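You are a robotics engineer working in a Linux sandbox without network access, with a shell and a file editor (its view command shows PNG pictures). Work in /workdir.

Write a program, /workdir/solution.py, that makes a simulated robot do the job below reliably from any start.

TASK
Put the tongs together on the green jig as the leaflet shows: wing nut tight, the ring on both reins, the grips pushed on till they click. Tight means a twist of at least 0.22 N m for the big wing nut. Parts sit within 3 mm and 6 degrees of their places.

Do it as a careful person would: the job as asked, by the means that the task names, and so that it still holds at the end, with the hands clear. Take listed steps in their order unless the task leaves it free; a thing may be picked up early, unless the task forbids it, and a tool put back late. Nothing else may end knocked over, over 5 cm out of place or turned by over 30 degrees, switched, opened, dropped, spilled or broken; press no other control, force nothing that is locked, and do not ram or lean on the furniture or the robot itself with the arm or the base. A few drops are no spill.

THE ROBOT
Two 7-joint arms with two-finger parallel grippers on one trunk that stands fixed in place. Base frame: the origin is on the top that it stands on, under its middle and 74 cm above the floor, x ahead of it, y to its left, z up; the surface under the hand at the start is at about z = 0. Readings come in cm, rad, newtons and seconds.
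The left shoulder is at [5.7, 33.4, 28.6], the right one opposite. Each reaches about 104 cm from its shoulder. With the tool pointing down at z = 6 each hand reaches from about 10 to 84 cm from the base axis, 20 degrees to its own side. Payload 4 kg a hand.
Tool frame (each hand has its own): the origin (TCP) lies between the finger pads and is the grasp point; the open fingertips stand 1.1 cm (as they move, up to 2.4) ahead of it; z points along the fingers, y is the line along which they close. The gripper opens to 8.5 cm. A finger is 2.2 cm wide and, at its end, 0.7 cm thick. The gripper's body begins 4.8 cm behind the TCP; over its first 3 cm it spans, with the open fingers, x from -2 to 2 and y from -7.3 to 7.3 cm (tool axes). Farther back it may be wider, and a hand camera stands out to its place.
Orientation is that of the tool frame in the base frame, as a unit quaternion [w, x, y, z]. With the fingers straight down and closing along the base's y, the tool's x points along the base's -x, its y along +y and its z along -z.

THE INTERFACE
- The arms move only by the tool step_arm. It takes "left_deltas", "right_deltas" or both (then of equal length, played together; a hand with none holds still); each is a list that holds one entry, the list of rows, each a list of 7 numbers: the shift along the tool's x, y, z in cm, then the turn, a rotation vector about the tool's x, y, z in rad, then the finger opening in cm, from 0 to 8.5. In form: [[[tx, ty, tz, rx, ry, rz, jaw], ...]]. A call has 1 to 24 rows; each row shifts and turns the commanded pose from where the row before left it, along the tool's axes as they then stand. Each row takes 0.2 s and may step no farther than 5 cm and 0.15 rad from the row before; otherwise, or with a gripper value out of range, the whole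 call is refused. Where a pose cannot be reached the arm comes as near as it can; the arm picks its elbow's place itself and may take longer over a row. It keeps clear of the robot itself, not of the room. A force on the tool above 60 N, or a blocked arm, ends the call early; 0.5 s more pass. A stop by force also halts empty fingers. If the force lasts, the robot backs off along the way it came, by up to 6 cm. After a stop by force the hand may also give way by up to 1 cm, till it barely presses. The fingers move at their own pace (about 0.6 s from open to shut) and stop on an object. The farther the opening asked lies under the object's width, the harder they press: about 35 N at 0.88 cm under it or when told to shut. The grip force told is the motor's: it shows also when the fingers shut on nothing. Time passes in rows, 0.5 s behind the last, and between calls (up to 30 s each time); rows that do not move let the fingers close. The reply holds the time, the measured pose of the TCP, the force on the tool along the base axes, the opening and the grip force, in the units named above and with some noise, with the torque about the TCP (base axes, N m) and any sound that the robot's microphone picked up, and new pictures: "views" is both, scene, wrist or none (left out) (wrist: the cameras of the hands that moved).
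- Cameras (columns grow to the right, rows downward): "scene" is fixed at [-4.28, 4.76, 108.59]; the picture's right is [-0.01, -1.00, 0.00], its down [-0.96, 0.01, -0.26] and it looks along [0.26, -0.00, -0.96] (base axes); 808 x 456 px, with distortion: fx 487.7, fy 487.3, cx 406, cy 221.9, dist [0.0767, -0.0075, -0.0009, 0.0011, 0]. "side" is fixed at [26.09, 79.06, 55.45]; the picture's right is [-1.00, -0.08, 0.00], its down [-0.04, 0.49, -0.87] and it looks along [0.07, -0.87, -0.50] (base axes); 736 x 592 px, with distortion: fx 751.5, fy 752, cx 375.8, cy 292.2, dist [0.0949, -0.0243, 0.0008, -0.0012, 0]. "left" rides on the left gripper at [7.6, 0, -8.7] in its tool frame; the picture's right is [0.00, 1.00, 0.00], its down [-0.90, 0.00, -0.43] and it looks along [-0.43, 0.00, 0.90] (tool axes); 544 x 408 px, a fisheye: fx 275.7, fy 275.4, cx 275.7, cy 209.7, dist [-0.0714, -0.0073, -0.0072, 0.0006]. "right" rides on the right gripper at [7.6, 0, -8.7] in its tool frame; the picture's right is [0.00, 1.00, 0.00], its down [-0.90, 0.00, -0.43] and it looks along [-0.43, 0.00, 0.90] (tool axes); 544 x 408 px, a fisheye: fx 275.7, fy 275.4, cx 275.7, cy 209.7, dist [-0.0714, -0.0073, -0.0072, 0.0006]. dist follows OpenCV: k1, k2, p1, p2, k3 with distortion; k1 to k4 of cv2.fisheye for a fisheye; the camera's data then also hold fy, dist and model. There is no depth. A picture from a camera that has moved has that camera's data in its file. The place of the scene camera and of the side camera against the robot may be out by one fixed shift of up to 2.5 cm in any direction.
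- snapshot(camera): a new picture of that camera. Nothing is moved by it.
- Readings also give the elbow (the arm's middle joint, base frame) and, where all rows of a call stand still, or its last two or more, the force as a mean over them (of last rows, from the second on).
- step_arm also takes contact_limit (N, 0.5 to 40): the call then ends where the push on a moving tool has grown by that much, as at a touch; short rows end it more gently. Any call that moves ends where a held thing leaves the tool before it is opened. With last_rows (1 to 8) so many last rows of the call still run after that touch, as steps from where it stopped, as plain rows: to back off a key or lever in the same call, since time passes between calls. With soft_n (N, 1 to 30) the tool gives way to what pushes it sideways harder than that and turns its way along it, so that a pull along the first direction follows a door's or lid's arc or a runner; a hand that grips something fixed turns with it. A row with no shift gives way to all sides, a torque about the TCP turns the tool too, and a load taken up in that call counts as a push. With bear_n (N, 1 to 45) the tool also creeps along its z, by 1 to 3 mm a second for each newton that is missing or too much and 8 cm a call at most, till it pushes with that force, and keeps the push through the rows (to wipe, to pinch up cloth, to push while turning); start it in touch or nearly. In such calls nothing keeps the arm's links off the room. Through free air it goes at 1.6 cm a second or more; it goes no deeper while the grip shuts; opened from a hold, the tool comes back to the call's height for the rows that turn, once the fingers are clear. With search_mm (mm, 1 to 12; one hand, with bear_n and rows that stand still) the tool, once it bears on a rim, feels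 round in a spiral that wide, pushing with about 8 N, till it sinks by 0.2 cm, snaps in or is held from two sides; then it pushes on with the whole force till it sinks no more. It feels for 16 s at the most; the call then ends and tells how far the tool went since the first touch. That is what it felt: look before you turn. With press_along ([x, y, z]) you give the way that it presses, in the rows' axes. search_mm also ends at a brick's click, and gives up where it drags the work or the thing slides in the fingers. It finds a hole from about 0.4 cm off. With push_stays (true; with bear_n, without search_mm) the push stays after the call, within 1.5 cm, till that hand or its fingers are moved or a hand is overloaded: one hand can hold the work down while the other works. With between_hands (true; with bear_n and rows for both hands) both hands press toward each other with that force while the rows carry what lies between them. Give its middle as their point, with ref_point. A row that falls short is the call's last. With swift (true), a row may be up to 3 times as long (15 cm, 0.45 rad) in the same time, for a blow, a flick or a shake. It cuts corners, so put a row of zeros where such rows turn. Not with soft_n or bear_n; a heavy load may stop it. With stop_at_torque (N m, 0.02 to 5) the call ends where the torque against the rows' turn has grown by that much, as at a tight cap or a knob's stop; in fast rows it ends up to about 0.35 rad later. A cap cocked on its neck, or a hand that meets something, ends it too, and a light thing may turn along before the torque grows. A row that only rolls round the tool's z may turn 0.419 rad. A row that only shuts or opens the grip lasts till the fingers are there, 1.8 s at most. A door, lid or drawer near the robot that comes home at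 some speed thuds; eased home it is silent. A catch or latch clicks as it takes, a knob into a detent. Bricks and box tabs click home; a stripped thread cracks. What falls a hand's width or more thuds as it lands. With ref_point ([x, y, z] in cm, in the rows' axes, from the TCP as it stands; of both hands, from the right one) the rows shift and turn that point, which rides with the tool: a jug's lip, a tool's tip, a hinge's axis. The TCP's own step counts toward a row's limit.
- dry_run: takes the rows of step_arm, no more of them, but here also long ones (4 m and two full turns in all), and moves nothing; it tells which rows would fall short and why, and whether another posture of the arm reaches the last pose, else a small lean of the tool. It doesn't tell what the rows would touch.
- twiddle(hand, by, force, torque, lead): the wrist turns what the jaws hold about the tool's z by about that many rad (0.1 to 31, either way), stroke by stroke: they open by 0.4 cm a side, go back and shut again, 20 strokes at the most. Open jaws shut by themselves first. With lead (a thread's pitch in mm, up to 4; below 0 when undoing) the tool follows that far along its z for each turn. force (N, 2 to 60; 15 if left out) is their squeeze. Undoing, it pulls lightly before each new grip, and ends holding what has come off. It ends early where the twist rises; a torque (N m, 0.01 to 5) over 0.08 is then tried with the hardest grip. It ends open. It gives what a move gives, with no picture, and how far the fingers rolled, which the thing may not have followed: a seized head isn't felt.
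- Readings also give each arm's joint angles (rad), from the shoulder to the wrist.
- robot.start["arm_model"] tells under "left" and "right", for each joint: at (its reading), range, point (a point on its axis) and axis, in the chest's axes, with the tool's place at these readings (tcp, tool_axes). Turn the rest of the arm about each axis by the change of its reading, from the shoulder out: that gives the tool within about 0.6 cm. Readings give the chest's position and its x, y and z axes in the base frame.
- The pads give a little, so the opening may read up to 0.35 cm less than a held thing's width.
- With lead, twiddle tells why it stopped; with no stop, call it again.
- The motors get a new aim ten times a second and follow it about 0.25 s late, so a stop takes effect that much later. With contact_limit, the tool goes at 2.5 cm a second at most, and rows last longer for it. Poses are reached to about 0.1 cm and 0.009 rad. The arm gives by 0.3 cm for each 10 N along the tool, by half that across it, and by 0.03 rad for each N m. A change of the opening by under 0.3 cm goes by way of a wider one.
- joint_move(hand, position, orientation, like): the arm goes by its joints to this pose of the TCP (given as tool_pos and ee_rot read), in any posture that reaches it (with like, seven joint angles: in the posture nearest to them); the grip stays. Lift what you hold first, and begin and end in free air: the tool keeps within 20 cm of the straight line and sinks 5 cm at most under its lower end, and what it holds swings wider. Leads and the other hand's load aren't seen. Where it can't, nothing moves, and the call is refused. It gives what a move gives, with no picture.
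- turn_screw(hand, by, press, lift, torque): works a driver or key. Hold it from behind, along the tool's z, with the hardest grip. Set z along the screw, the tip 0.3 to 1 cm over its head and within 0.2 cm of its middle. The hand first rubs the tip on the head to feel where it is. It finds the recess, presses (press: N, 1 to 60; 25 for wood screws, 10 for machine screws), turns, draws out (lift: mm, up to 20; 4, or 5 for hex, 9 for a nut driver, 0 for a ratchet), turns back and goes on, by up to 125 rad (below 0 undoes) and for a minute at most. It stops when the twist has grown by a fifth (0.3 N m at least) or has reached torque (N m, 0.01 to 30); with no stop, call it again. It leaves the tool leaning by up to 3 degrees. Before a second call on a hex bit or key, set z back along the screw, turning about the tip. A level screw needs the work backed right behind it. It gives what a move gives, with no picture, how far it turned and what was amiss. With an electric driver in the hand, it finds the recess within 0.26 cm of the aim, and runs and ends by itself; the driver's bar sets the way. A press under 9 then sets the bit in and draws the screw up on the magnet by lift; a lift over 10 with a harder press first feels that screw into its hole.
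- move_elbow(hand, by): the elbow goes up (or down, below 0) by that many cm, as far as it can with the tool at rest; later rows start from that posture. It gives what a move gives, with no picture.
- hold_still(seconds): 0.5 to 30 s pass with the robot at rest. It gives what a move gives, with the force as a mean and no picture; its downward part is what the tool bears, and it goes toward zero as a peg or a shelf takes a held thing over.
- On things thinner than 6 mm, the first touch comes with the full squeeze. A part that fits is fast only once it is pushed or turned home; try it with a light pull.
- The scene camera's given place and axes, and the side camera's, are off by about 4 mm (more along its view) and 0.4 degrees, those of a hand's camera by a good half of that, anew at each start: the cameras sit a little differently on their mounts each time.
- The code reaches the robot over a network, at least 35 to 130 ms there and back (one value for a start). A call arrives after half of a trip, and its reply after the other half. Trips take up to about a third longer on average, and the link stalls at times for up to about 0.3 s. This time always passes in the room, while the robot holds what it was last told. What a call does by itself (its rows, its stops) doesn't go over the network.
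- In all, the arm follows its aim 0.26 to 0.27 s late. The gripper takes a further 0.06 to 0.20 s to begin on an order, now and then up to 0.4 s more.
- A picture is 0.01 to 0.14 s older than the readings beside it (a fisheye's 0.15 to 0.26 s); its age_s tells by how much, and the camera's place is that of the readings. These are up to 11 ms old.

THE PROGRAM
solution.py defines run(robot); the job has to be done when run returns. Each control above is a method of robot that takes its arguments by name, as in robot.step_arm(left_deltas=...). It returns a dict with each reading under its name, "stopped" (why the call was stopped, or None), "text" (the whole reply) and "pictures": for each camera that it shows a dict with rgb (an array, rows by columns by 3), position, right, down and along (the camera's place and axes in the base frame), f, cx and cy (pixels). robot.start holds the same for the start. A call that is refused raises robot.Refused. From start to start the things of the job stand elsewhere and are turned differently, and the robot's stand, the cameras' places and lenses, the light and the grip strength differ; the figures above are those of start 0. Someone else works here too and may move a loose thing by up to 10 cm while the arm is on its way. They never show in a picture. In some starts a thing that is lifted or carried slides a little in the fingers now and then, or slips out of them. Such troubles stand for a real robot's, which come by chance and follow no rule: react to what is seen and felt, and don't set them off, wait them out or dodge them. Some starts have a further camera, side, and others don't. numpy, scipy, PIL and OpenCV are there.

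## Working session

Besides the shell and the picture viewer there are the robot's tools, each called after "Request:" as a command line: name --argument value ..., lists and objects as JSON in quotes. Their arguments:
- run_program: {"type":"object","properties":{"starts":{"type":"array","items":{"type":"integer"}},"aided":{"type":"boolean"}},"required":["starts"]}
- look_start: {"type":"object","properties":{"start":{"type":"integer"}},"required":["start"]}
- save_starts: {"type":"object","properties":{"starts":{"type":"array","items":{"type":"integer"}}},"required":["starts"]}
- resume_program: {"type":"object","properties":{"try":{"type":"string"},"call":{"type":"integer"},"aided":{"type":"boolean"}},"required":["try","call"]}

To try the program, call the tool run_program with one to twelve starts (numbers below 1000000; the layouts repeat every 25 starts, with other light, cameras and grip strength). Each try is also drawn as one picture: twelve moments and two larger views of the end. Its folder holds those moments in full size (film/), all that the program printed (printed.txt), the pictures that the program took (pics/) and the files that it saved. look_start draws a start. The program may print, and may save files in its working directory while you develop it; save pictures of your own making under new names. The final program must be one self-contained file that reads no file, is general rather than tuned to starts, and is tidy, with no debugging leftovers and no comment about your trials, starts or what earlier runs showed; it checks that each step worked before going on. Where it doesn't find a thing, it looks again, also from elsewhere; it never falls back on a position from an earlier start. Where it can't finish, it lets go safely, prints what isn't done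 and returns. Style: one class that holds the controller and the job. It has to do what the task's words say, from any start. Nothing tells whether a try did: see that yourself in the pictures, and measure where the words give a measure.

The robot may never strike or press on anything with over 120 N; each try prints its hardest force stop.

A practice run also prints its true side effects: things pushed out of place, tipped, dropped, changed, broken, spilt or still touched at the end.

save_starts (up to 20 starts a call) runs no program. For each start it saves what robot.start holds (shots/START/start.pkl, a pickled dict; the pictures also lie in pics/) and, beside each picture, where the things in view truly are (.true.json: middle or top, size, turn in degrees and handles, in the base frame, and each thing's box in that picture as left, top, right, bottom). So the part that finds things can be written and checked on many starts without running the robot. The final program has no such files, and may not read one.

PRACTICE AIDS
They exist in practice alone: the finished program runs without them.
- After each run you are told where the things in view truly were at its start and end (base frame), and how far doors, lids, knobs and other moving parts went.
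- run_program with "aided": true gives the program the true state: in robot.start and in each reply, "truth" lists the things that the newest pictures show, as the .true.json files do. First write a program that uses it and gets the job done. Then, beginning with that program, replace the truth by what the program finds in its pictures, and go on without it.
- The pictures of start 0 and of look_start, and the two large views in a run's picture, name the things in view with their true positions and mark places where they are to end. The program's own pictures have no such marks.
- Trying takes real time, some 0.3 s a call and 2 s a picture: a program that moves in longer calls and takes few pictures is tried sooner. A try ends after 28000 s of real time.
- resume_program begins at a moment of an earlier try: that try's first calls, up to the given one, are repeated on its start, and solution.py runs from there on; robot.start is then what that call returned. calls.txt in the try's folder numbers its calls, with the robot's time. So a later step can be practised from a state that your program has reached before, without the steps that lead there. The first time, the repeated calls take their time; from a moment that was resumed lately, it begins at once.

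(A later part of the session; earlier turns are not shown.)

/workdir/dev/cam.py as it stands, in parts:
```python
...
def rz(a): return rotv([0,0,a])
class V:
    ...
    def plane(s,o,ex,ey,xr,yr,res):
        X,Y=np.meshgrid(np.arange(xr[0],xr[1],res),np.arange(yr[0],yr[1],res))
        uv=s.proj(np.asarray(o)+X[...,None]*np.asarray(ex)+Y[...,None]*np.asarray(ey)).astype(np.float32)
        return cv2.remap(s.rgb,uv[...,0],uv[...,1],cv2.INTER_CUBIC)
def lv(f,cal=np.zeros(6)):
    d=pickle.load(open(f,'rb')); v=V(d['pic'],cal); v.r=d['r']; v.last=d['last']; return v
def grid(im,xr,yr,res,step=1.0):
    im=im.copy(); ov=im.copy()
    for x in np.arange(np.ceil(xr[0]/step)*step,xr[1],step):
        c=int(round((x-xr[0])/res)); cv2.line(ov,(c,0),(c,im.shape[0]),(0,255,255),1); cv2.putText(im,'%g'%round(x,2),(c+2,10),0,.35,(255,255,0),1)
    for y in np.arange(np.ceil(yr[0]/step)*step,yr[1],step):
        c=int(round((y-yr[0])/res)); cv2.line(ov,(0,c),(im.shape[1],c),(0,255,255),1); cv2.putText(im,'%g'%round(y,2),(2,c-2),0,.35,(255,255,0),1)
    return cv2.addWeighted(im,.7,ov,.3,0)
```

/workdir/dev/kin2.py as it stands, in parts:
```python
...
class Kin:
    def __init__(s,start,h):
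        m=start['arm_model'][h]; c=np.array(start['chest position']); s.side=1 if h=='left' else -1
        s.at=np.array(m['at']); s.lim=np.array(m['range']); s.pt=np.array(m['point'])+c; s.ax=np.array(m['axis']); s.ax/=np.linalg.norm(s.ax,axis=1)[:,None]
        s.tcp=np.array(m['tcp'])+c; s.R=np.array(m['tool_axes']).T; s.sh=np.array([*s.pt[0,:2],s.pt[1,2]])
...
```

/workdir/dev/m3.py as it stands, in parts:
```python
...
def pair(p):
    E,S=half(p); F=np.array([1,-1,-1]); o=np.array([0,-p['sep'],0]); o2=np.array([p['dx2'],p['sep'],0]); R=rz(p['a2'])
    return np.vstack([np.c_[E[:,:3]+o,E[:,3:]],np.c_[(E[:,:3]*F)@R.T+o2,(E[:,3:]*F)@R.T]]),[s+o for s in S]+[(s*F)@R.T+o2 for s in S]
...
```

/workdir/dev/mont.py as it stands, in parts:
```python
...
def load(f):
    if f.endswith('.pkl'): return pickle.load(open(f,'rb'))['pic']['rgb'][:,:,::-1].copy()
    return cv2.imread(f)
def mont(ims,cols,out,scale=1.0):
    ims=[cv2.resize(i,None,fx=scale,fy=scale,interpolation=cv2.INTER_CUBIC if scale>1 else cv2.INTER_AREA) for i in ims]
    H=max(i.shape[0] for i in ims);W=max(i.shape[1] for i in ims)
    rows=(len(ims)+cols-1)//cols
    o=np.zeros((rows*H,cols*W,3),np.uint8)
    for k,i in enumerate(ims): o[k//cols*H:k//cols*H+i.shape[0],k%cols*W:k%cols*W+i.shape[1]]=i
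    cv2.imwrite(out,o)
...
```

View /tmp/a.png

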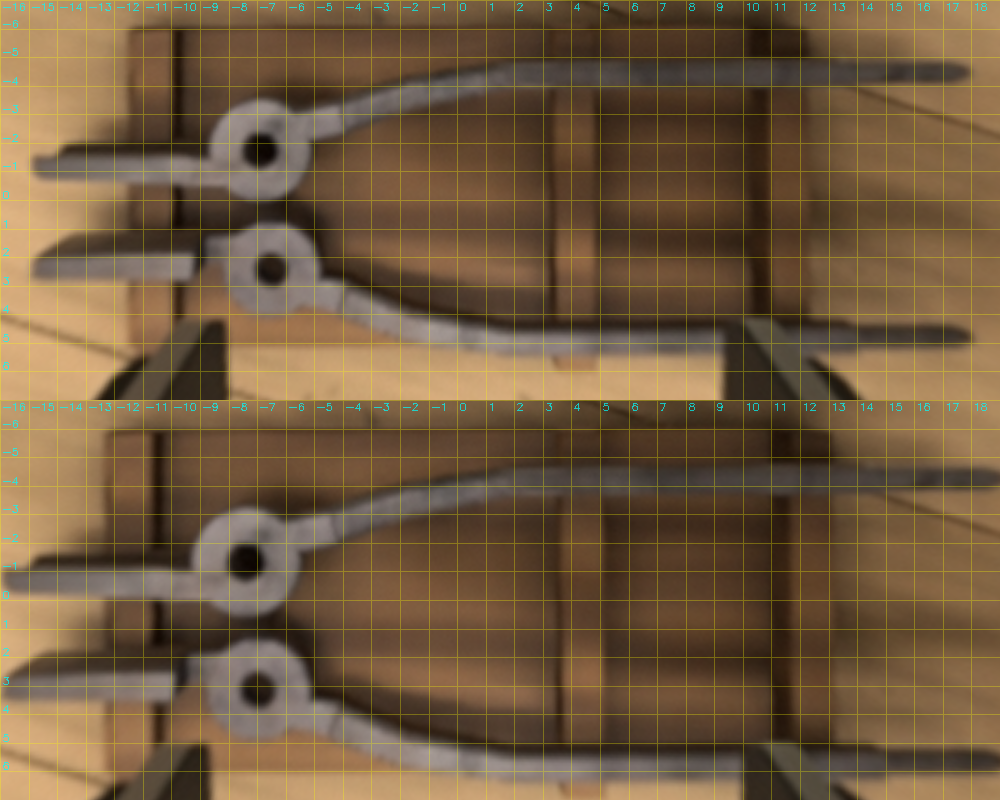

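View /tmp/b.png

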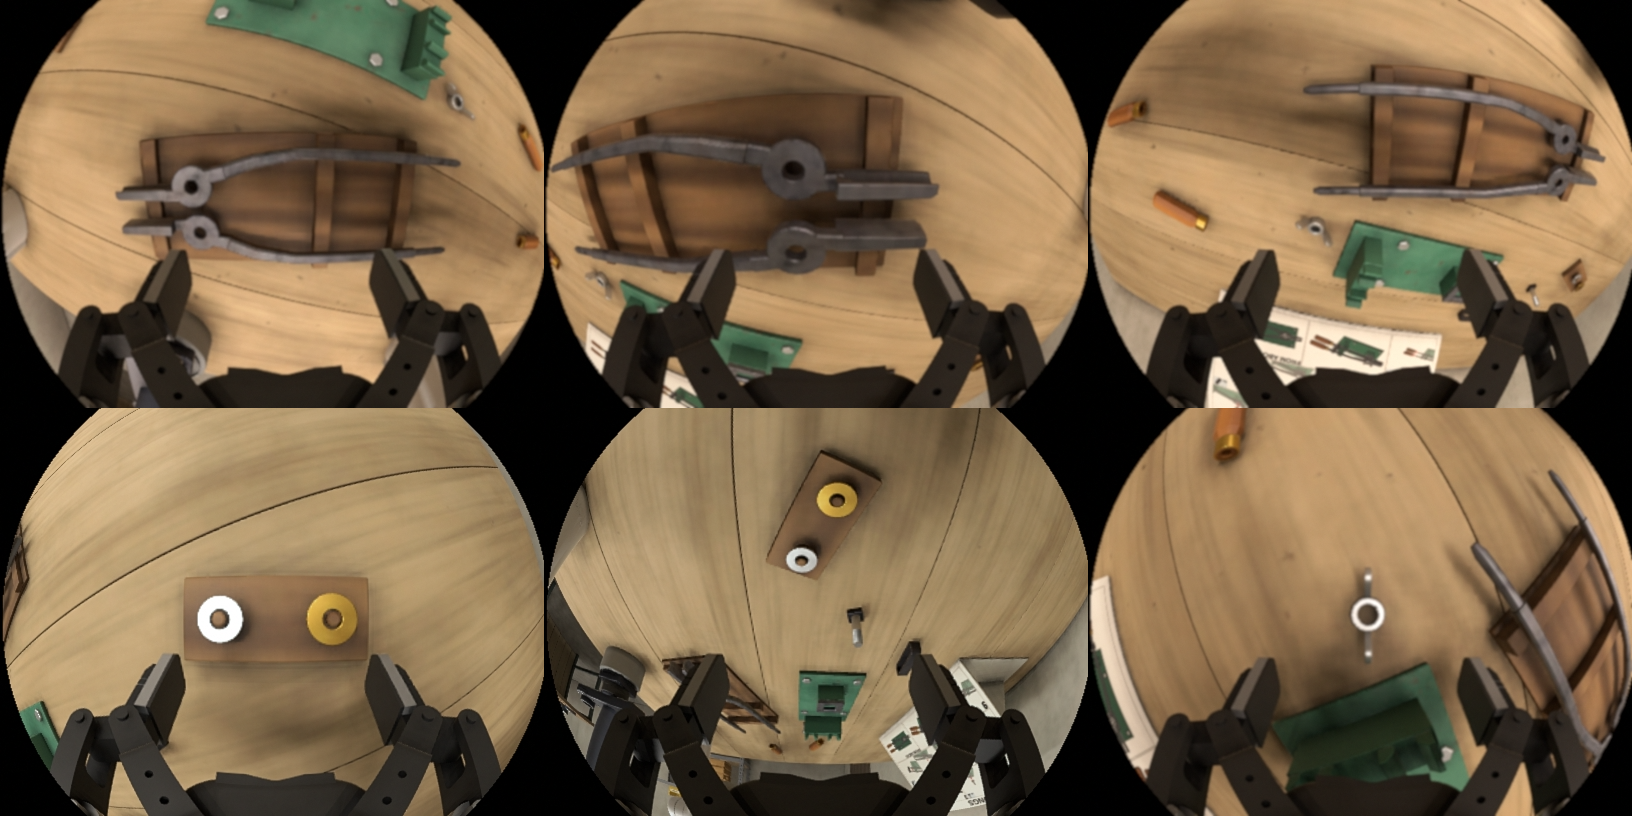

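```bash
cd /workdir/dev; python - <<'E'
import json,pickle,cv2
from cam import *; from mont import mont
J=pickle.load(open('jig1.par','rb')); cal=lambda h:np.array([J[f'{h}{i}'] for i in range(6)])
ims=[]
R=rz(np.radians(66))
for n in ('n0','n2','n4'):
    v=lv(f'/workdir/runs/004_start1/{n}.pkl',cal('R')); xr,yr=(-3.2,3.2),(-3.2,1.2); print(n,R.T@(v.p-[36.5,-20.7,0]))
    ims.append(grid(v.plane([36.5,-20.7,0],R[:,0],[0,0,-1],xr,yr,.012)[:,:,::-1],xr,yr,.012))
s=pickle.load(open('/workdir/shots/0/start.pkl','rb')); v=V(s['pictures']['side'])
xr,yr=(-8,24),(-20,2); ims.append(grid(v.plane([0,0,0],[1,0,0],[0,0,-1],xr,yr,.06)[:,:,::-1],xr,yr,.06,2))
for n in (25,30):
  s=pickle.load(open(f'/workdir/shots/{n}/start.pkl','rb')); v=V(s['pictures']['scene']); print(v.p)
  xr,yr=(-16,16),(-11,11); ims.append(grid(v.plane([0,0,9],[1,0,0],[0,-1,0],xr,yr,.06)[:,:,::-1],xr,yr,.06,2))
mont(ims,3,'/tmp/a.png')
mont([cv2.imread(f'/workdir/shots/{n}/pics/000_side.png') for n in (25,27,29,31,33,35)],3,'/tmp/b.png',.8)
E
```

```text
n0 [-12.56074206  -0.58274998   8.03975789]
n2 [  0.2429369  -11.55590663  12.28889554]
n4 [-0.19479109 12.30845125  8.39319741]
[-11.11  13.55 108.67]
[ -5.52  17.02 106.42]
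```

View /tmp/a.png

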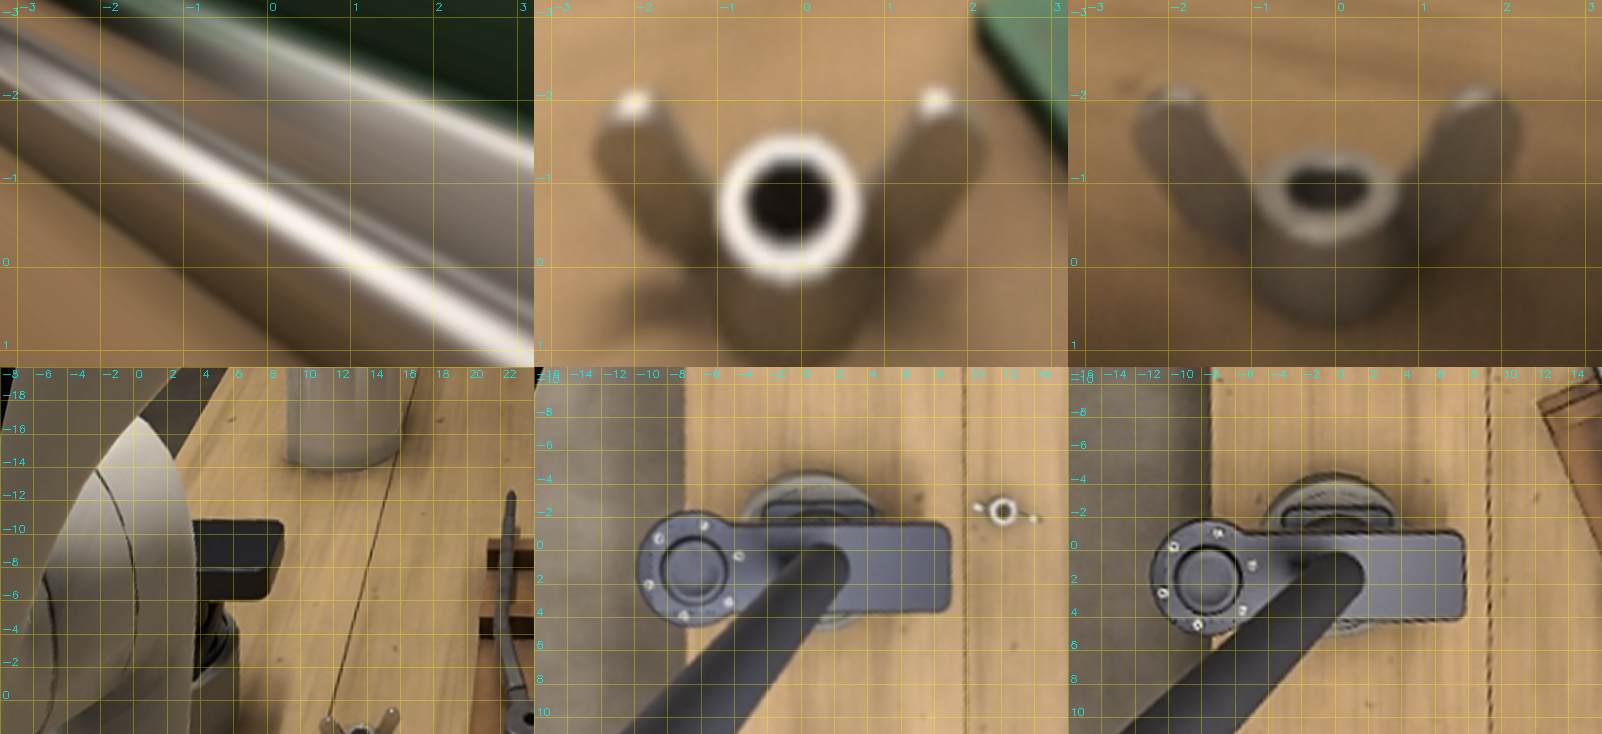

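View /tmp/b.png

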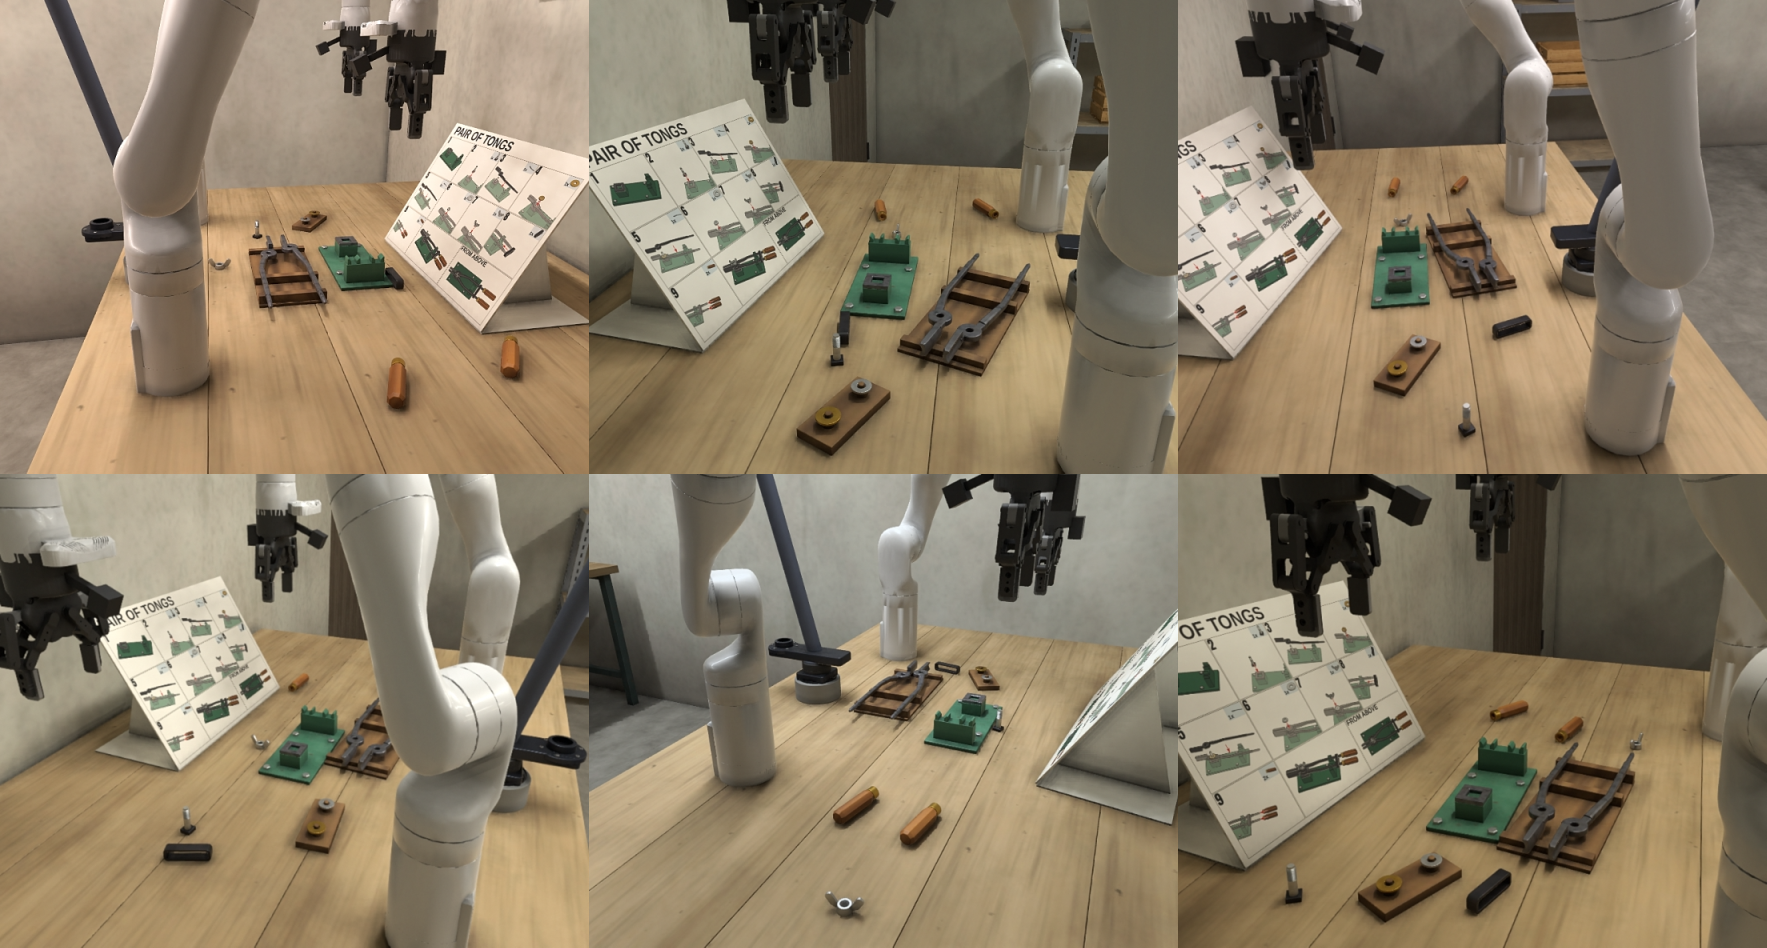

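```bash
mkdir -p /workdir/src; cd /workdir/src; cat > a_head.py <<'E'
"""Put the tongs together on the green jig.

Lengths are in cm, angles in rad, forces in N. Poses are 4 x 4 matrices. The jig's frame has its origin
on the table under the bolt's pocket and its x axis along the reins.
"""
from functools import lru_cache
from itertools import product
from types import SimpleNamespace as Record

import cv2
import numpy as np
from numpy.linalg import inv, norm
from scipy.ndimage import distance_transform_edt
from scipy.optimize import least_squares
from scipy.spatial import ConvexHull
from scipy.spatial.transform import Rotation

PI = np.pi
DEGREE = PI / 180
UP = np.array([0.0, 0.0, 1.0])
FLIP = np.diag([-1.0, 1.0, -1.0, 1.0])

# Mean and spread of log(red / green), log(green / blue) and log(brightness), relative to the table.
COLOURS = {
    "table": ((0.0, 0.0, -0.1), (0.035, 0.06, 0.3)),
    "green": ((-0.7, -0.15, -0.6), (0.15, 0.12, 0.5)),
    "brown": ((0.14, 0.05, -0.55), (0.05, 0.09, 0.35)),
    "orange": ((0.36, 0.3, -0.25), (0.1, 0.17, 0.35)),
    "brass": ((0.05, 0.75, -0.1), (0.1, 0.3, 0.45)),
    "steel": ((-0.17, -0.3, -0.25), (0.06, 0.11, 0.5)),
    "black": ((-0.17, -0.3, -1.25), (0.08, 0.12, 0.35)),
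    "paper": ((-0.16, -0.24, 0.45), (0.04, 0.06, 0.25)),
}


# ---------------------------------------------------------------------------------------------- geometry

def pose(position=(0, 0, 0), turn=(0, 0, 0)):
    """A pose from a position and a rotation vector."""
    matrix = np.eye(4)
    matrix[:3, :3] = cv2.Rodrigues(np.array(turn, float))[0]
    matrix[:3, 3] = position
    return matrix


def level(position, yaw=0.0):
    return pose(position, yaw * UP)


def raised(frame, height):
    return pose(height * UP) @ frame


def moved(frame, points):
    return points @ frame[:3, :3].T + frame[:3, 3]


def turn_of(frame):
    return Rotation.from_matrix(frame[:3, :3]).as_rotvec()


def yaw_of(frame):
    return np.arctan2(frame[1, 0], frame[0, 0])


def box(x0, x1, y0, y1, z0, z1):
    return np.array(list(product((x0, x1), (y0, y1), (z0, z1))), float)


def lathe(profile, at=(0, 0), sides=20):
    """Corners of an upright turned body; the profile lists heights and radii (across the flats)."""
    angles = (np.arange(sides) + 0.5) * 2 * PI / sides
    unit = np.c_[np.cos(angles), np.sin(angles)] / np.cos(PI / sides)
    return np.array([[*(at + radius * way), height] for height, radius in profile for way in unit])


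def rod(*sections, sides=8):
    """Corners of a bar that runs along x through sections (x, y, z, radius)."""
    return np.vstack([lathe([(x, radius)], (y, z), sides)[:, [2, 0, 1]] for x, y, z, radius in sections])


def extruded(section, half, axis):
    return np.vstack([np.insert(np.array(section, float), axis, side, axis=1) for side in (-half, half)])


def shape(pieces, spacing=0.3, symmetry=1, cell=0.25):
    """A thing made of convex pieces (corners, colour), with points along its edges.

    A piece of colour "any" is traced by its edges alone; one without a colour only takes up room.
    """
    solids, edges, colours = [], [], []
    for corners, colour in pieces:
        hull = ConvexHull(corners)
        low, high = corners.min(0), corners.max(0)
        planes = np.vstack([hull.equations, np.c_[np.eye(3), -high], np.c_[-np.eye(3), low]])
        solids.append(Record(planes=np.unique(planes.round(5), axis=0), colour=colour,
                             centre=(low + high) / 2, radius=norm(high - low) / 2))
        for face, corner in product(range(len(hull.simplices)), range(3)):
            other = hull.neighbors[face, corner]
            normals = hull.equations[[face, other], :3]
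            if other > face and normals[0] @ normals[1] < 0.9995:
                a, b = corners[np.delete(hull.simplices[face], corner)]
                count = int(norm(b - a) / spacing) + 1
                edges += [[a + (b - a) * (k + 0.5) / count, (b - a) / count, *normals] for k in range(count)]
                colours += [colour or ""] * count
    edges = np.array(edges)
    return Record(solids=solids, points=edges[:, 0], steps=edges[:, 1], normals=edges[:, 2:],
                  colours=np.array(colours), radius=norm(edges[:, 0], axis=1).max(),
                  symmetry=symmetry, cell=cell)


def fingertip(opening):
    """How far the fingertips stand ahead of the TCP."""
    return 1.1 + 0.92 * (np.sqrt(5.715 ** 2 - (opening / 2 - 0.49) ** 2) - 4.3)


@lru_cache(None)
def hand_shape(opening):
    gap, end = opening / 2, fingertip(opening)
    pad = [(gap, end), (gap + 0.7, end), (gap + 1.0, end - 0.8), (gap + 1.0, end - 3.8), (gap, end - 3.8)]
    links = [(gap + 0.1, end - 4.1), (gap + 0.8, end - 3.7), (gap + 2.8, end - 4.4), (gap + 3.1, end - 5.2),
             (7.0, -8.5), (0.6, -8.0)]
    pieces = [extruded(section, half, 0) * (1, side, 1)
              for section, half in ((pad, 1.1), (links, 1.95)) for side in (-1, 1)]
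    pieces += [lathe([(-6.2, 2.0), (-8.0, 3.8), (-11.0, 4.5), (-31.0, 4.6)], sides=8),
               box(4, 9.8, -1.7, 1.7, -12.5, -7.4), box(-7, -3, -2, 2, -14, -8.5), box(3, 8, -4.5, 4.5, -21, -16)]
    return shape([(corners, None) for corners in pieces], spacing=0.5)


def tong_half(side):
    rein = [(1.3, -0.55, -0.55, 0.45), (2.7, -1.1, -0.38, 0.56), (4.9, -1.73, 0, 0.55), (8.3, -2.32, 0, 0.5),
            (19.75, -2.32, 0, 0.44)]
    pieces = [(lathe([(-0.97, 1.65), (-0.13, 1.65)]), "steel"), (lathe([(-0.97, 0.55), (-0.13, 0.55)]), "any"),
              (box(-7.45, -2.2, 0.21, 1.0, -0.97, 0.97), "steel"), (box(-2.4, -1, 0.21, 1.0, -0.97, -0.13), None),
              (rod((19.7, -2.32, 0, 0.33), (23.3, -2.32, 0, 0.31), (23.8, -2.32, 0, 0.15)), "steel")]
    pieces += [(rod(a, b), "steel") for a, b in zip(rein, rein[1:])]
    return shape([(corners * (1, side, side), colour) for corners, colour in pieces])


def washer(radius, colour):
    return shape([(lathe([(0, radius), (0.23, radius)]), colour), (lathe([(0, 0.54), (0.23, 0.54)]), "any")],
                 symmetry=0)


WING = extruded([(0.7, 0.25), (1.1, 0.2), (1.75, 0.75), (2.3, 1.5), (2.25, 1.9), (1.9, 2.15), (1.55, 2.0),
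                 (0.7, 0.85)], 0.17, 1)
RING = extruded([(y * a, z * b) for y, z in ((3.3, 0.5), (3.15, 0.85), (2.8, 1.0))
                 for a, b in product((-1, 1), repeat=2)], 0.7, 0)
GRIP = shape([(rod((-3.05, 0, 0, 0.88), (-2.5, 0, 0, 1.1), (3.8, 0, 0, 1.1), (4.25, 0, 0, 0.85)), "orange"),
              (rod((-4.25, 0, 0, 0.9), (-3.05, 0, 0, 0.9), sides=20), "brass")])
SHAPES = {
    "leaflet": shape([(extruded([(-9.65, 0), (-9.3, 0), (9.65, 26.1), (9.65, 26.5)], 21, 0), "paper"),
                      (extruded([(-9.0, 0), (9.65, 0), (9.65, 25.7)], 21, 0), None)], spacing=1.0, cell=0.75),
    "jig": shape([(box(-4.95, 15.97, -4.95, 4.95, 0, 0.65), "green"), (box(-2, 2, -2, 2, 0.65, 3.36), "green"),
                  (box(-2, 2, -2, 2, 3.36, 3.85), "steel"), (box(-0.97, 0.97, -0.97, 0.97, 3.8, 3.86), "any"),
                  (box(12.55, 14.5, -3.66, 3.66, 0.65, 4.48), "green")]
                 + [(box(12.55, 14.5, y - 0.4, y + 0.4, 4.4, 5.6), None) for y in (-3.2, -1.4, 1.4, 3.2)]
                 + [(lathe([(0.65, 0.58), (1.15, 0.58)], at, 6), "any") for at in product((-3.7, 10), (-3.82, 3.82))],
                 spacing=0.4, cell=0.5),
    "rest": shape([(box(-12.5, 12.5, -6, 6, 0, 0.6), "brown")]
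                  + [(box(x - 0.75, x + 0.75, -6, 6, 0.6, top), "brown")
                     for x, top in ((-11.3, 1.6), (4.1, 2.1), (11.4, 2.1))], spacing=0.6, cell=0.5),
    "peg board": shape([(box(-5.5, 5.5, -2.5, 2.5, 0, 0.8), "brown")]
                       + [(lathe([(0.8, 0.7), (2.2, 0.7)], (x, 0), 8), None) for x in (-3, 3)], symmetry=2),
    "bolt": shape([(box(-0.85, 0.85, -0.85, 0.85, 0, 0.68), "black"),
                   (lathe([(0.68, 0.49), (4.15, 0.49), (4.3, 0.38)], sides=16), "steel")], spacing=0.2, symmetry=4),
    "lower half": tong_half(1),
    "upper half": tong_half(-1),
    "brass washer": washer(1.3, "brass"),
    "steel washer": washer(1.17, "steel"),
    "wing nut": shape([(lathe([(0, 0.9), (1.0, 0.86)]), "steel"), (lathe([(0.9, 0.5), (1.01, 0.5)]), "any"),
                       (WING, "steel"), (WING * (-1, 1, 1), "steel")], spacing=0.2, symmetry=2),
    "ring": shape([(RING, "black")], symmetry=2),
    "first grip": GRIP,
    "second grip": GRIP,
}
TRUNK = shape([(corners, None) for corners in (
    lathe([(0, 4.8), (7.5, 4.8)], sides=8), box(-10, 9, -3, 3, 7, 10),
    np.vstack([box(-1, 3, -2, 2, 9, 10), box(-22, -18, -2, 2, 69, 70)]))], spacing=1.0)


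def gap_between(first, first_pose, second, second_pose, enough=3.0):
    """The distance between two things, up to `enough`; below zero where they overlap."""
    gap = enough
    for a, b, relative in ((first, second, inv(second_pose) @ first_pose),
                           (second, first, inv(first_pose) @ second_pose)):
        if norm(relative[:3, 3]) > a.radius + b.radius + enough:
            break
        points = moved(relative, a.points)
        for solid in b.solids:
            near = points[((points - solid.centre) ** 2).sum(1) < (solid.radius + gap) ** 2]
            if len(near):
                gap = min(gap, (near @ solid.planes[:, :3].T + solid.planes[:, 3]).max(1).min())
    return gap


def hidden(points, eye, things):
    """Which points are hidden from the eye by things (shape, pose, margin)."""
    result = np.zeros(len(points), bool)
    for thing, frame, margin in things:
        local, lens = moved(inv(frame), points), moved(inv(frame), eye)
        ways = lens - local
        lengths = (ways ** 2).sum(1)
        for solid in thing.solids:
            normals, offsets = solid.planes[:, :3], solid.planes[:, 3] - margin
            if (normals @ lens + offsets).max() < 0:
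                continue
            offset = local - solid.centre
            along = np.clip(-(offset * ways).sum(1) / lengths, 0, 1)
            near = ((offset + along[:, None] * ways) ** 2).sum(1) < (solid.radius + 2 * abs(margin)) ** 2
            near = np.flatnonzero(near & ~result)
            slope = ways[near] @ normals.T + 1e-9
            cross = -(local[near] @ normals.T + offsets) / slope
            result[near] = (np.where(slope < 0, cross, 0).max(1, initial=0)
                            < np.where(slope > 0, cross, 1).min(1, initial=1))
    return result


def plan_view(thing, frame, count=110):
    """Points (position, colour, weight) that a thing covers from above, and points just beside it."""
    cell, size = thing.cell / 2, int(thing.radius / thing.cell) * 2 + 14
    grid = np.stack(np.meshgrid(*[np.arange(-size, size + 1) * cell] * 2), -1)
    top, bottom = np.full(grid.shape[:2], -99.0), np.full(grid.shape[:2], 99.0)
    colours = np.full(grid.shape[:2], "", "U8")
    for solid in (solid for solid in thing.solids if solid.colour):
        normals = solid.planes[:, :3] @ frame[:3, :3].T + 1e-7 * UP
        heights = -(grid @ normals[:, :2].T + solid.planes[:, 3]) / normals[:, 2]
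        high, low = heights[..., normals[:, 2] > 0].min(-1), heights[..., normals[:, 2] < 0].max(-1)
        over = (low < high) & (high > top - 1e-3)
        top[over], colours[over] = high[over], solid.colour
        bottom = np.where(low < high, np.minimum(bottom, low), bottom)
    away, nearest = distance_transform_edt(top == -99, return_indices=True)
    samples, random = [], np.random.default_rng(0)
    areas = {colour: np.sum(colours == colour) for colour in COLOURS if colour in colours}
    for colour, area in areas.items():
        share = np.sqrt(area) / np.sqrt(list(areas.values())).sum()
        beside = (away >= 4) & (away <= 7) & (colours[tuple(nearest)] == colour)
        for region, heights, sign in ((colours == colour, top, 1), (beside, ((top + bottom) / 2)[tuple(nearest)], -1)):
            spots = random.permutation(np.c_[grid[region], heights[region]])[:int(count * share) + 1]
            samples += [(spot, colour, sign * share / len(spots)) for spot in spots]
    return samples


# ---------------------------------------------------------------------------------------------- pictures

def project(view, points, camera=None):
    """Pixel positions of points; those out of the lens's field land far outside the picture."""
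    local = moved(inv(view.camera if camera is None else camera), points)
    x, y, z = local[..., 0], local[..., 1], local[..., 2]
    off_axis = np.hypot(x, y) + 1e-9
    angle = np.arctan2(off_axis, z)
    if view.fisheye:
        scale = angle * np.polyval([*view.lens[::-1], 1], angle ** 2) / off_axis
        x, y = x * scale, y * scale
    else:
        k1, k2, p1, p2, k3 = view.lens
        x, y = x / np.maximum(z, 0.1), y / np.maximum(z, 0.1)
        square = x * x + y * y
        scale = np.polyval([k3, k2, k1, 1], square)
        x, y = (x * scale + 2 * p1 * x * y + p2 * (square + 2 * x * x),
                y * scale + p1 * (square + 2 * y * y) + 2 * p2 * x * y)
    return np.where(angle[..., None] < 1.1, np.stack([x, y], -1) * view.focal + view.centre, -999.0)


def in_picture(view, pixels):
    inside = ((pixels > 4) & (pixels < np.array(view.rgb.shape[1::-1]) - 5)).all(-1)
    return inside & (norm(pixels - view.centre, axis=-1) < (255 if view.fisheye else np.inf))


def lookup(image, pixels):
    return cv2.remap(image, pixels.astype(np.float32), None, cv2.INTER_LINEAR)


def colour_shares(rgb, table):
    """For each colour, how likely each pixel is to show it, given the colour of the table."""
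    logs = np.log(cv2.GaussianBlur(rgb, (0, 0), 0.6) + 4) - np.log(table + 4)
    tones = np.dstack([logs[..., 0] - logs[..., 1], logs[..., 1] - logs[..., 2], logs.mean(2)])
    odds = {colour: ((1 + (((tones - mean) / spread) ** 2).sum(2) / 8) ** -5.5 / np.prod(spread)).astype(np.float32)
            for colour, (mean, spread) in COLOURS.items()}
    odds["table"] *= 3
    total = sum(odds.values())
    shares = {colour: value / total for colour, value in odds.items()}
    shares["steel"], shares["paper"] = (shares["steel"] + shares["paper"] + 0.5 * shares["black"],
                                        shares["paper"] + 0.5 * shares["steel"])
    return shares


def trace(view, thing, frame, others, reach):
    """Match the visible edges of a thing with edges in the picture, up to `reach` pixels away."""
    eye = view.camera[:3, 3]
    facing = np.einsum("ijk,ik->ij", thing.normals, moved(inv(frame), eye) - thing.points) > 0
    sharp = (thing.normals[:, 0] * thing.normals[:, 1]).sum(1) < 0.5
    outline = facing[:, 0] != facing[:, 1]
    index = np.flatnonzero((outline | (facing.all(1) & sharp)) & (thing.colours != ""))
    points = moved(frame, thing.points[index])
    seen = in_picture(view, project(view, points)) & ~hidden(points, eye, [(thing, frame, -0.04), *others])
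    expected, index = len(index), index[seen]
    if len(index) < 8:
        return None
    local = thing.points[index]
    pixels, ahead, out = (project(view, moved(frame, local + step))
                          for step in (0, thing.steps[index], 0.05 * thing.normals[index].sum(1)))
    length = norm(ahead - pixels, axis=1) + 1e-9
    across = (ahead - pixels)[:, ::-1] * (1, -1) / length[:, None]
    across *= np.where(((out - pixels) * across).sum(1) < 0, -1, 1)[:, None]
    offsets = np.arange(-reach - 2, reach + 2.1, 0.5)
    lines = pixels[:, None] + offsets[:, None] * across[:, None]
    tones, share = lookup(view.tones, lines), np.zeros(lines.shape[:2])
    for colour in set(thing.colours[index]) & set(COLOURS):
        chosen = thing.colours[index] == colour
        share[chosen] = lookup(view.shares[colour], lines[chosen])
    slope = 0.4 * norm(tones[:, 4:] - tones[:, :-4], axis=2) / (tones[..., 0].mean(1, keepdims=True) + 20)
    before, strength, after = slope[:, 1:-3], slope[:, 2:-2], slope[:, 3:-1]
    contrast = (share[:, :-8] + share[:, 1:-7] - share[:, 7:-1] - share[:, 8:]) / 2
    peaks = strength * (strength >= np.maximum(before, after))
    merit = np.sqrt(peaks) * (0.6 + np.maximum(contrast, -0.3)) * np.exp(-0.5 * (offsets[4:-4] / reach) ** 2)
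    best = np.arange(len(index)), merit.argmax(1)
    bend = np.maximum(2 * strength[best] - before[best] - after[best], 1e-6)
    shift = offsets[4:-4][best[1]] + np.clip(0.25 * (after[best] - before[best]) / bend, -0.25, 0.25)
    weight = np.minimum(length / 3, 1)
    clear = np.clip((peaks[best] - 0.04) / 0.16, 0, 1)
    rim = weight * outline[index] * np.isin(thing.colours[index], list(COLOURS))
    return Record(points=local, pixels=pixels + shift[:, None] * across, across=across, weight=np.sqrt(weight) * clear,
                  support=np.average(np.sqrt(clear) * np.exp(-0.5 * shift ** 2), weights=weight),
                  contrast=contrast[:, len(offsets) // 2 - 4] @ rim / (rim.sum() + 1e-9), seen=len(index) / expected)


E
cat > b_see.py <<'E'
class TongsJob:
    """The controller of both arms and the steps of the job."""

    # ------------------------------------------------------------------------------------------ seeing

    def develop(self, camera, picture):
        """Turn a picture into a view: its geometry, what hides parts of it, and its colour classes."""
        given = pose(picture["position"])
        given[:3, :3] = Rotation.from_matrix(np.c_[picture["right"], picture["down"], picture["along"]]).as_matrix()
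        rgb = picture["rgb"].astype(np.float32)
        view = Record(name=camera, rgb=rgb, given=given, camera=given @ self.mountings.get(camera, np.eye(4)),
                      focal=np.array([picture["f"], picture["fy"]]), centre=np.array([picture["cx"], picture["cy"]]),
                      lens=np.array(picture["dist"]), fisheye=picture["model"] == "fisheye",
                      robot=self.robot_bodies(camera),
                      tones=np.dstack([rgb.mean(2), 2.5 * (rgb[..., 0] - rgb[..., 1]), 2 * (rgb[..., 0] - rgb[..., 2])]))
        spots = np.mgrid[4:62:1.5, -55:55:1.5, 0:1].reshape(3, -1).T
        pixels = project(view, spots)
        spots, pixels = spots[in_picture(view, pixels)], pixels[in_picture(view, pixels)]
        bare = ~hidden(spots, view.camera[:3, 3], view.robot + self.bodies(margin=0.5))
        if bare.sum() > 40:
            nearness = norm(spots[bare] - view.camera[:3, 3], axis=1) ** -2.0
            chosen = np.random.default_rng(0).choice(pixels[bare], 600, p=nearness / nearness.sum())
            self.table_colours[camera] = np.median(lookup(rgb, chosen[None])[0], axis=0)
        view.shares = colour_shares(rgb, self.table_colours.get(camera, np.median(rgb, axis=(0, 1))))
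        return view

    def bodies(self, but=(), margin=0.0):
        return [(SHAPES[name], frame, margin) for name, frame in self.places.items() if name not in but]

    def proposals(self, view, name, lying, centre, reach, count=3):
        """Likely poses of a thing that lies as in the pose `lying`, by its colours, within reach of a centre."""
        thing = SHAPES[name]
        cell, eye = thing.cell, view.camera[:3, 3]
        low = np.maximum(np.subtract(centre[:2], reach), WORKTOP[0])
        size = np.ceil((np.minimum(np.add(centre[:2], reach), WORKTOP[1]) - low) / cell).astype(int)
        if size.min() < 1:
            return []
        border = int(thing.radius / cell) + 8
        grid = np.moveaxis(np.indices(size + 2 * border), 0, -1) * cell + low - border * cell
        samples, layers = plan_view(thing, lying), {}
        sparse = grid[::3, ::3]
        sparse = np.dstack([sparse, np.full(sparse.shape[:2], lying[2, 3] + max(spot[2] for spot, _, _ in samples))])
        sparse[..., 2] = np.minimum(sparse[..., 2], lying[2, 3] + 1.0)
        cover = view.robot + self.bodies((name, HOLDERS.get(name)), 0.15 if view.fisheye else 0.4)
        free = in_picture(view, project(view, sparse))
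        free[free] = ~hidden(sparse[free], eye, cover)
        free = cv2.resize(free.astype(np.float32), None, fx=3, fy=3)[1:, 1:]
        free = cv2.copyMakeBorder(free, 0, 1, 0, 1, cv2.BORDER_REPLICATE)[:grid.shape[0], :grid.shape[1]]
        keys = [(round((spot[2] + lying[2, 3]) / cell / 2) * cell * 2, colour) for spot, colour, _ in samples]
        for height, colour in set(keys):
            pixels = project(view, np.dstack([grid, np.full(grid.shape[:2], height)]))
            known = in_picture(view, pixels) * free
            layers[height, colour] = lookup(view.shares[colour], pixels) * known + np.float32(0.2) * (1 - known)
        extent = max(norm(spot[:2]) for spot, _, _ in samples)
        span = 2 * PI / thing.symmetry if thing.symmetry else 0
        span = span if lying[2, 2] > 0.99 else 2 * PI
        yaws = np.linspace(0, span, int(span * extent / cell / 3) + 1, endpoint=False)
        best, best_yaw = np.full(size, -1, np.float32), np.zeros(size)
        for yaw in yaws:
            score = np.zeros(size, np.float32)
            steps = np.round(moved(level((0, 0, 0), yaw), np.array([s[0] for s in samples])) / cell).astype(int) + border
            for (i, j, _), key, (_, _, weight) in zip(steps, keys, samples):
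                score += np.float32(weight) * layers[key][i:i + size[0], j:j + size[1]]
            best_yaw[score > best] = yaw
            best = np.maximum(best, score)
        found = []
        for _ in range(count):
            i, j = np.unravel_index(best.argmax(), best.shape)
            found.append((float(best[i, j]), level([*(low + cell * np.array([i, j])), 0], best_yaw[i, j]) @ lying))
            best[max(i - 6, 0):i + 7, max(j - 6, 0):j + 7] = -1
        return found

    def fit(self, views, name, frame, freedom=ON_TABLE, axes=None, mounting=None, reaches=(6, 4, 2.5, 2)):
        """Refine a thing's pose by its edges; `freedom` is the expected spread along and about `axes`.

        With `mounting`, a spread of the same kind, the camera's seat on its mount is refined as well.
        """
        thing = SHAPES[name]
        axes = pose(frame[:3, 3]) if axes is None else axes
        spread = np.r_[freedom, np.zeros(6) if mounting is None else mounting]
        free, seat = spread > 0, inv(views[0].given) @ views[0].camera

        def unpack(values):
            change = np.zeros(12)
            change[free] = values * spread[free]
            return axes @ pose(change[:3], change[3:6]) @ inv(axes) @ frame, seat @ pose(change[6:9], change[9:])

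        def misfit(values, traces):
            placed, seated = unpack(values)
            errors = np.concatenate([
                t.weight * ((project(view, moved(placed, t.points), view.camera if mounting is None
                                     else view.given @ seated) - t.pixels) * t.across).sum(1) for view, t in traces])
            return np.r_[np.sign(errors) * scale * np.sqrt(np.log1p((errors / scale) ** 2)), 0.7 * values]

        values, others = np.zeros(free.sum()), self.bodies((name,), -0.05)
        for step, reach in enumerate([*reaches, 2.5]):
            placed, seated = unpack(values)
            if mounting is not None:
                self.mountings[views[0].name] = seated
                for view in views:
                    view.camera = view.given @ seated
            traces = [(view, trace(view, thing, placed, view.robot + others, reach)) for view in views]
            traces, scale = [pair for pair in traces if pair[1]], reach / 4
            if not traces:
                return Record(pose=frame, quality=0.0, support=0.0, contrast=0.0, seen=0.0)
            if step < len(reaches) and free.any():
                values = least_squares(misfit, values, args=(traces,), max_nfev=8).x
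        support, contrast, seen = np.mean([(t.support, t.contrast, t.seen) for _, t in traces], axis=0)
        return Record(pose=placed, quality=(support + contrast) / 2, support=support, contrast=contrast, seen=seen)

E
cat > a_tables.py <<'E'
# ---------------------------------------------------------------------------------------------- the job

WORKTOP = np.array([(4.0, -64.0), (76.0, 56.0)])
ON_TABLE = (1.0, 1.0, 0, 0, 0, 0.3)
HOLDERS = {"lower half": "rest", "upper half": "rest", "brass washer": "peg board", "steel washer": "peg board"}
HEIGHTS = {"lower half": 2.58, "upper half": 2.58, "brass washer": 2.2, "steel washer": 2.2, "ring": 1.0,
           "first grip": 1.1, "second grip": 1.1}


E
cat > c_arm.py <<'E'
    def __init__(self, robot):
        self.robot, self.reading = robot, robot.start
        self.arms = {side: self.read_arm(side) for side in ("left", "right")}
        self.places, self.mountings, self.table_colours = {}, {}, {}

    def read_arm(self, side):
        model, chest = self.robot.start["arm_model"][side], pose(self.robot.start["chest position"])
        chest[:3, :3] = np.transpose(self.robot.start["chest axes"])
        home = pose(model["tcp"])
        home[:3, :3] = Rotation.from_matrix(np.transpose(model["tool_axes"])).as_matrix()
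        axes, points = np.array(model["axis"]) @ chest[:3, :3].T, moved(chest, np.array(model["point"]))
        shoulder = np.array([*points[0, :2], points[1, 2]])
        arm = Record(side=side, sign=1 if side == "left" else -1, zero=np.array(model["at"]), home=chest @ home,
                     limits=np.array(model["range"]), axes=axes / norm(axes, axis=1)[:, None], points=points,
                     shoulder=shoulder, base=shape([(lathe([(0, 5), (35, 6.5)], shoulder[:2], 8), None)], 1.0),
                     bias=np.zeros(3), jaw=min(self.reading[side + "_gripper_width"], 8.5), load=None, postures={})
        arm.aim = self.tool(arm)
        return arm

    def sense(self, arm, name):
        return np.array(self.reading[f"{arm.side}_{name}"], float)

    def tool(self, arm):
        """The measured pose of the TCP, in the frame of the cameras."""
        frame = pose(self.sense(arm, "tool_pos") - arm.bias)
        frame[:3, :3] = Rotation.from_quat(np.roll(self.sense(arm, "ee_rot"), -1)).as_matrix()
        return frame

    @staticmethod
    def chain(arm, joints):
        """The tool's pose and the points and axes of the joints at these joint angles."""
        frame, points, axes = np.eye(4), [], []
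        for point, axis, angle in zip(arm.points, arm.axes, joints - arm.zero):
            points.append(moved(frame, point))
            axes.append(frame[:3, :3] @ axis)
            step = pose(turn=axis * angle)
            step[:3, 3] = point - step[:3, :3] @ point
            frame = frame @ step
        return frame @ arm.home, np.array(points), np.array(axes)

    def robot_bodies(self, camera):
        """The parts of the robot, as things that hide the table from a camera."""
        margin = 0.5 if camera in self.arms else 2.0
        bodies = [(TRUNK, np.eye(4), margin)]
        for arm in self.arms.values():
            opening = round(float(np.clip(self.sense(arm, "gripper_width"), 0, 8.5)), 1)
            bodies += [(arm.base, np.eye(4), margin),
                       (hand_shape(opening), self.tool(arm), 0.1 if camera == arm.side else margin)]
            if camera != arm.side:
                points = self.chain(arm, self.sense(arm, "joint angles"))[1]
                ball = lathe([(-5.5, 2.5), (-2.5, 5.5), (2.5, 5.5), (5.5, 2.5)], sides=6)
                limbs = [(np.vstack([ball + a, ball + b]), None)
                         for a, b in ((arm.shoulder, points[3]), (points[3], points[5]))]
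                bodies.append((shape(limbs, spacing=50), np.eye(4), margin))
        return bodies

E
cat > /workdir/dev/off.py <<'E'
import sys,pickle,json,time,types,importlib.util,numpy as np,cv2,os
sys.path.insert(0,'/workdir/dev'); from mont import mont
np.set_printoptions(precision=2,suppress=True,linewidth=170)
def load():
    src=''.join(open('/workdir/src/'+f).read() for f in open('/workdir/src/order').read().split())
    fn='/tmp/sol_%d.py'%os.getpid(); open(fn,'w').write(src); sp=importlib.util.spec_from_file_location('sol',fn); m=importlib.util.module_from_spec(sp); sys.modules['sol']=m; sp.loader.exec_module(m); return m
S=load()
def job(start): return S.TongsJob(types.SimpleNamespace(start=start))
def shot(n): return pickle.load(open(f'/workdir/shots/{n}/start.pkl','rb'))
def truth(things):
    o={}; D=np.pi/180; halves=[]; grips=[]
    for t in things:
        c=np.array(t['centre'],float); y=t['yaw']*D; n=t['name']
        if 'bolt' in n: o['bolt']=S.level(c-[0,0,2.15],y)
        elif 'washer' in n: o[n]=S.level(c-[0,0,.11],0)
        elif 'nut' in n: o['wing nut']=S.level(c-[0,0,1.1],y)
        elif 'ring' in n: o['ring']=S.level(c,y)
        elif 'grip' in n: grips.append(S.level(c,y))
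        elif 'rest' in n: o['rest']=S.level(c*[1,1,0],y)
        elif 'peg' in n or 'leaf' in n: o[n]=S.level(c*[1,1,0],y)
    for k,g in zip(('first grip','second grip'),grips): o[k]=g
    if 'rest' in o:
        o['lower half']=o['rest']@S.pose((-6.4,-2.2,2.58)); o['upper half']=o['rest']@S.pose((-6.4,2.2,2.58))
    return o
def shot_truth(n):
    th={}
    for c in ('scene','side','left','right'):
        for t in json.load(open(f'/workdir/shots/{n}/pics/000_{c}.true.json'))['things']: th[t['name'],tuple(t['centre'])]=t
    return truth(th.values())
def draw(view,items,zoom=None,size=(480,360),cover=()):
    im=view.rgb[:,:,::-1].astype(np.uint8).copy(); P=[]
    for th,T in items:
        th=S.SHAPES[th] if isinstance(th,str) else th
        eye=view.camera[:3,3]; f=np.einsum("ijk,ik->ij",th.normals,S.moved(np.linalg.inv(T),eye)-th.points)>0; sh=(th.normals[:,0]*th.normals[:,1]).sum(1)<.5
        k=((f[:,0]!=f[:,1])|(f.all(1)&sh))
        if (th.colours!='').any(): k&=th.colours!=''
        p=S.moved(T,th.points[k]); p=p[~S.hidden(p,eye,[(th,T,-.04),*cover])]; uv=S.project(view,p); P.append(uv[S.in_picture(view,uv)])
    uv=np.vstack(P) if P else np.zeros((0,2))
    if zoom and len(uv):
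        lo=uv.min(0)-zoom;hi=uv.max(0)+zoom;c=(lo+hi)/2;k=min(size[0]/(hi-lo)[0],size[1]/(hi-lo)[1],7)
        M=np.array([[k,0,size[0]/2-k*c[0]],[0,k,size[1]/2-k*c[1]]]); im=cv2.warpAffine(im,M,size,flags=cv2.INTER_CUBIC); uv=uv@M[:,:2].T+M[:,2]
    for p in uv: cv2.circle(im,tuple(np.round(p*8).astype(int).tolist()),8 if zoom else 3,(255,0,255),-1,cv2.LINE_AA,3)
    return im
PAL=dict(table=(90,140,170),green=(0,200,0),brown=(0,40,110),orange=(0,110,255),brass=(0,255,255),steel=(255,130,60),black=(0,0,0),paper=(255,255,255))
def classes(view):
    return np.clip(sum(view.shares[c][...,None]*np.array(v) for c,v in PAL.items())/sum(view.shares.values())[...,None],0,255).astype(np.uint8)
def label(im,t): cv2.putText(im,t,(3,14),0,.45,(255,255,0),1); return im
E
echo "a_head.py a_tables.py b_see.py c_arm.py" > order
cat > /tmp/t.py <<'E'
import sys; sys.path.insert(0,'/workdir/dev')
from off import *
ims=[]
for n in (25,29,38):
    s=shot(n); j=job(s); t=time.time(); v=j.develop('scene',s['pictures']['scene']); print(time.time()-t,j.table_colours)
    ims+= [draw(v,[(a,b) for a,b,c in v.robot]),classes(v)]
s=shot(1); j=job(s)
for f in ('004_start1/t8','004_start1/p2','019_start1/g_front','018_start1/r_on'):
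    d=pickle.load(open(f'/workdir/runs/{f}.pkl','rb')); j.reading=d['last']; h='left' if 'p2' in f else 'right'; v=j.develop(h,d['pic'])
    ims+=[np.hstack([draw(v,[(a,b) for a,b,c in v.robot]),classes(v)])]
mont(ims[:6],2,'/tmp/a.png'); mont(ims[6:],2,'/tmp/b.png',.9)
print([[shot(n)[h+'_tool_pos'] for h in ('left','right')] for n in range(25,33)])
E
python /tmp/t.py
```

```text
0.5348472595214844 {'scene': array([166.95, 138.62, 101.05], dtype=float32)}
0.436262845993042 {'scene': array([130.31, 106.06,  80.82], dtype=float32)}
0.4720768928527832 {'scene': array([126.04, 112.62,  84.68], dtype=float32)}
[[[49.15, 38.95, 31.75], [44.51, -11.59, 29.59]], [[42.81, 16.79, 29.25], [43.99, -13.38, 27.02]], [[41.44, 19.93, 33.8], [43.89, -13.65, 33.09]], [[42.22, 18.22, 34.07], [48.61, -24.32, 31.75]], [[42.61, 17.3, 33.7], [49.61, -22.31, 30.95]], [[46.62, 42.65, 36.66], [37.63, -0.62, 27.59]], [[51.63, 35.17, 26.79], [44.31, -12.26, 28.19]], [[42.76, 16.91, 32.51], [47.99, -25.52, 32.18]]]
```

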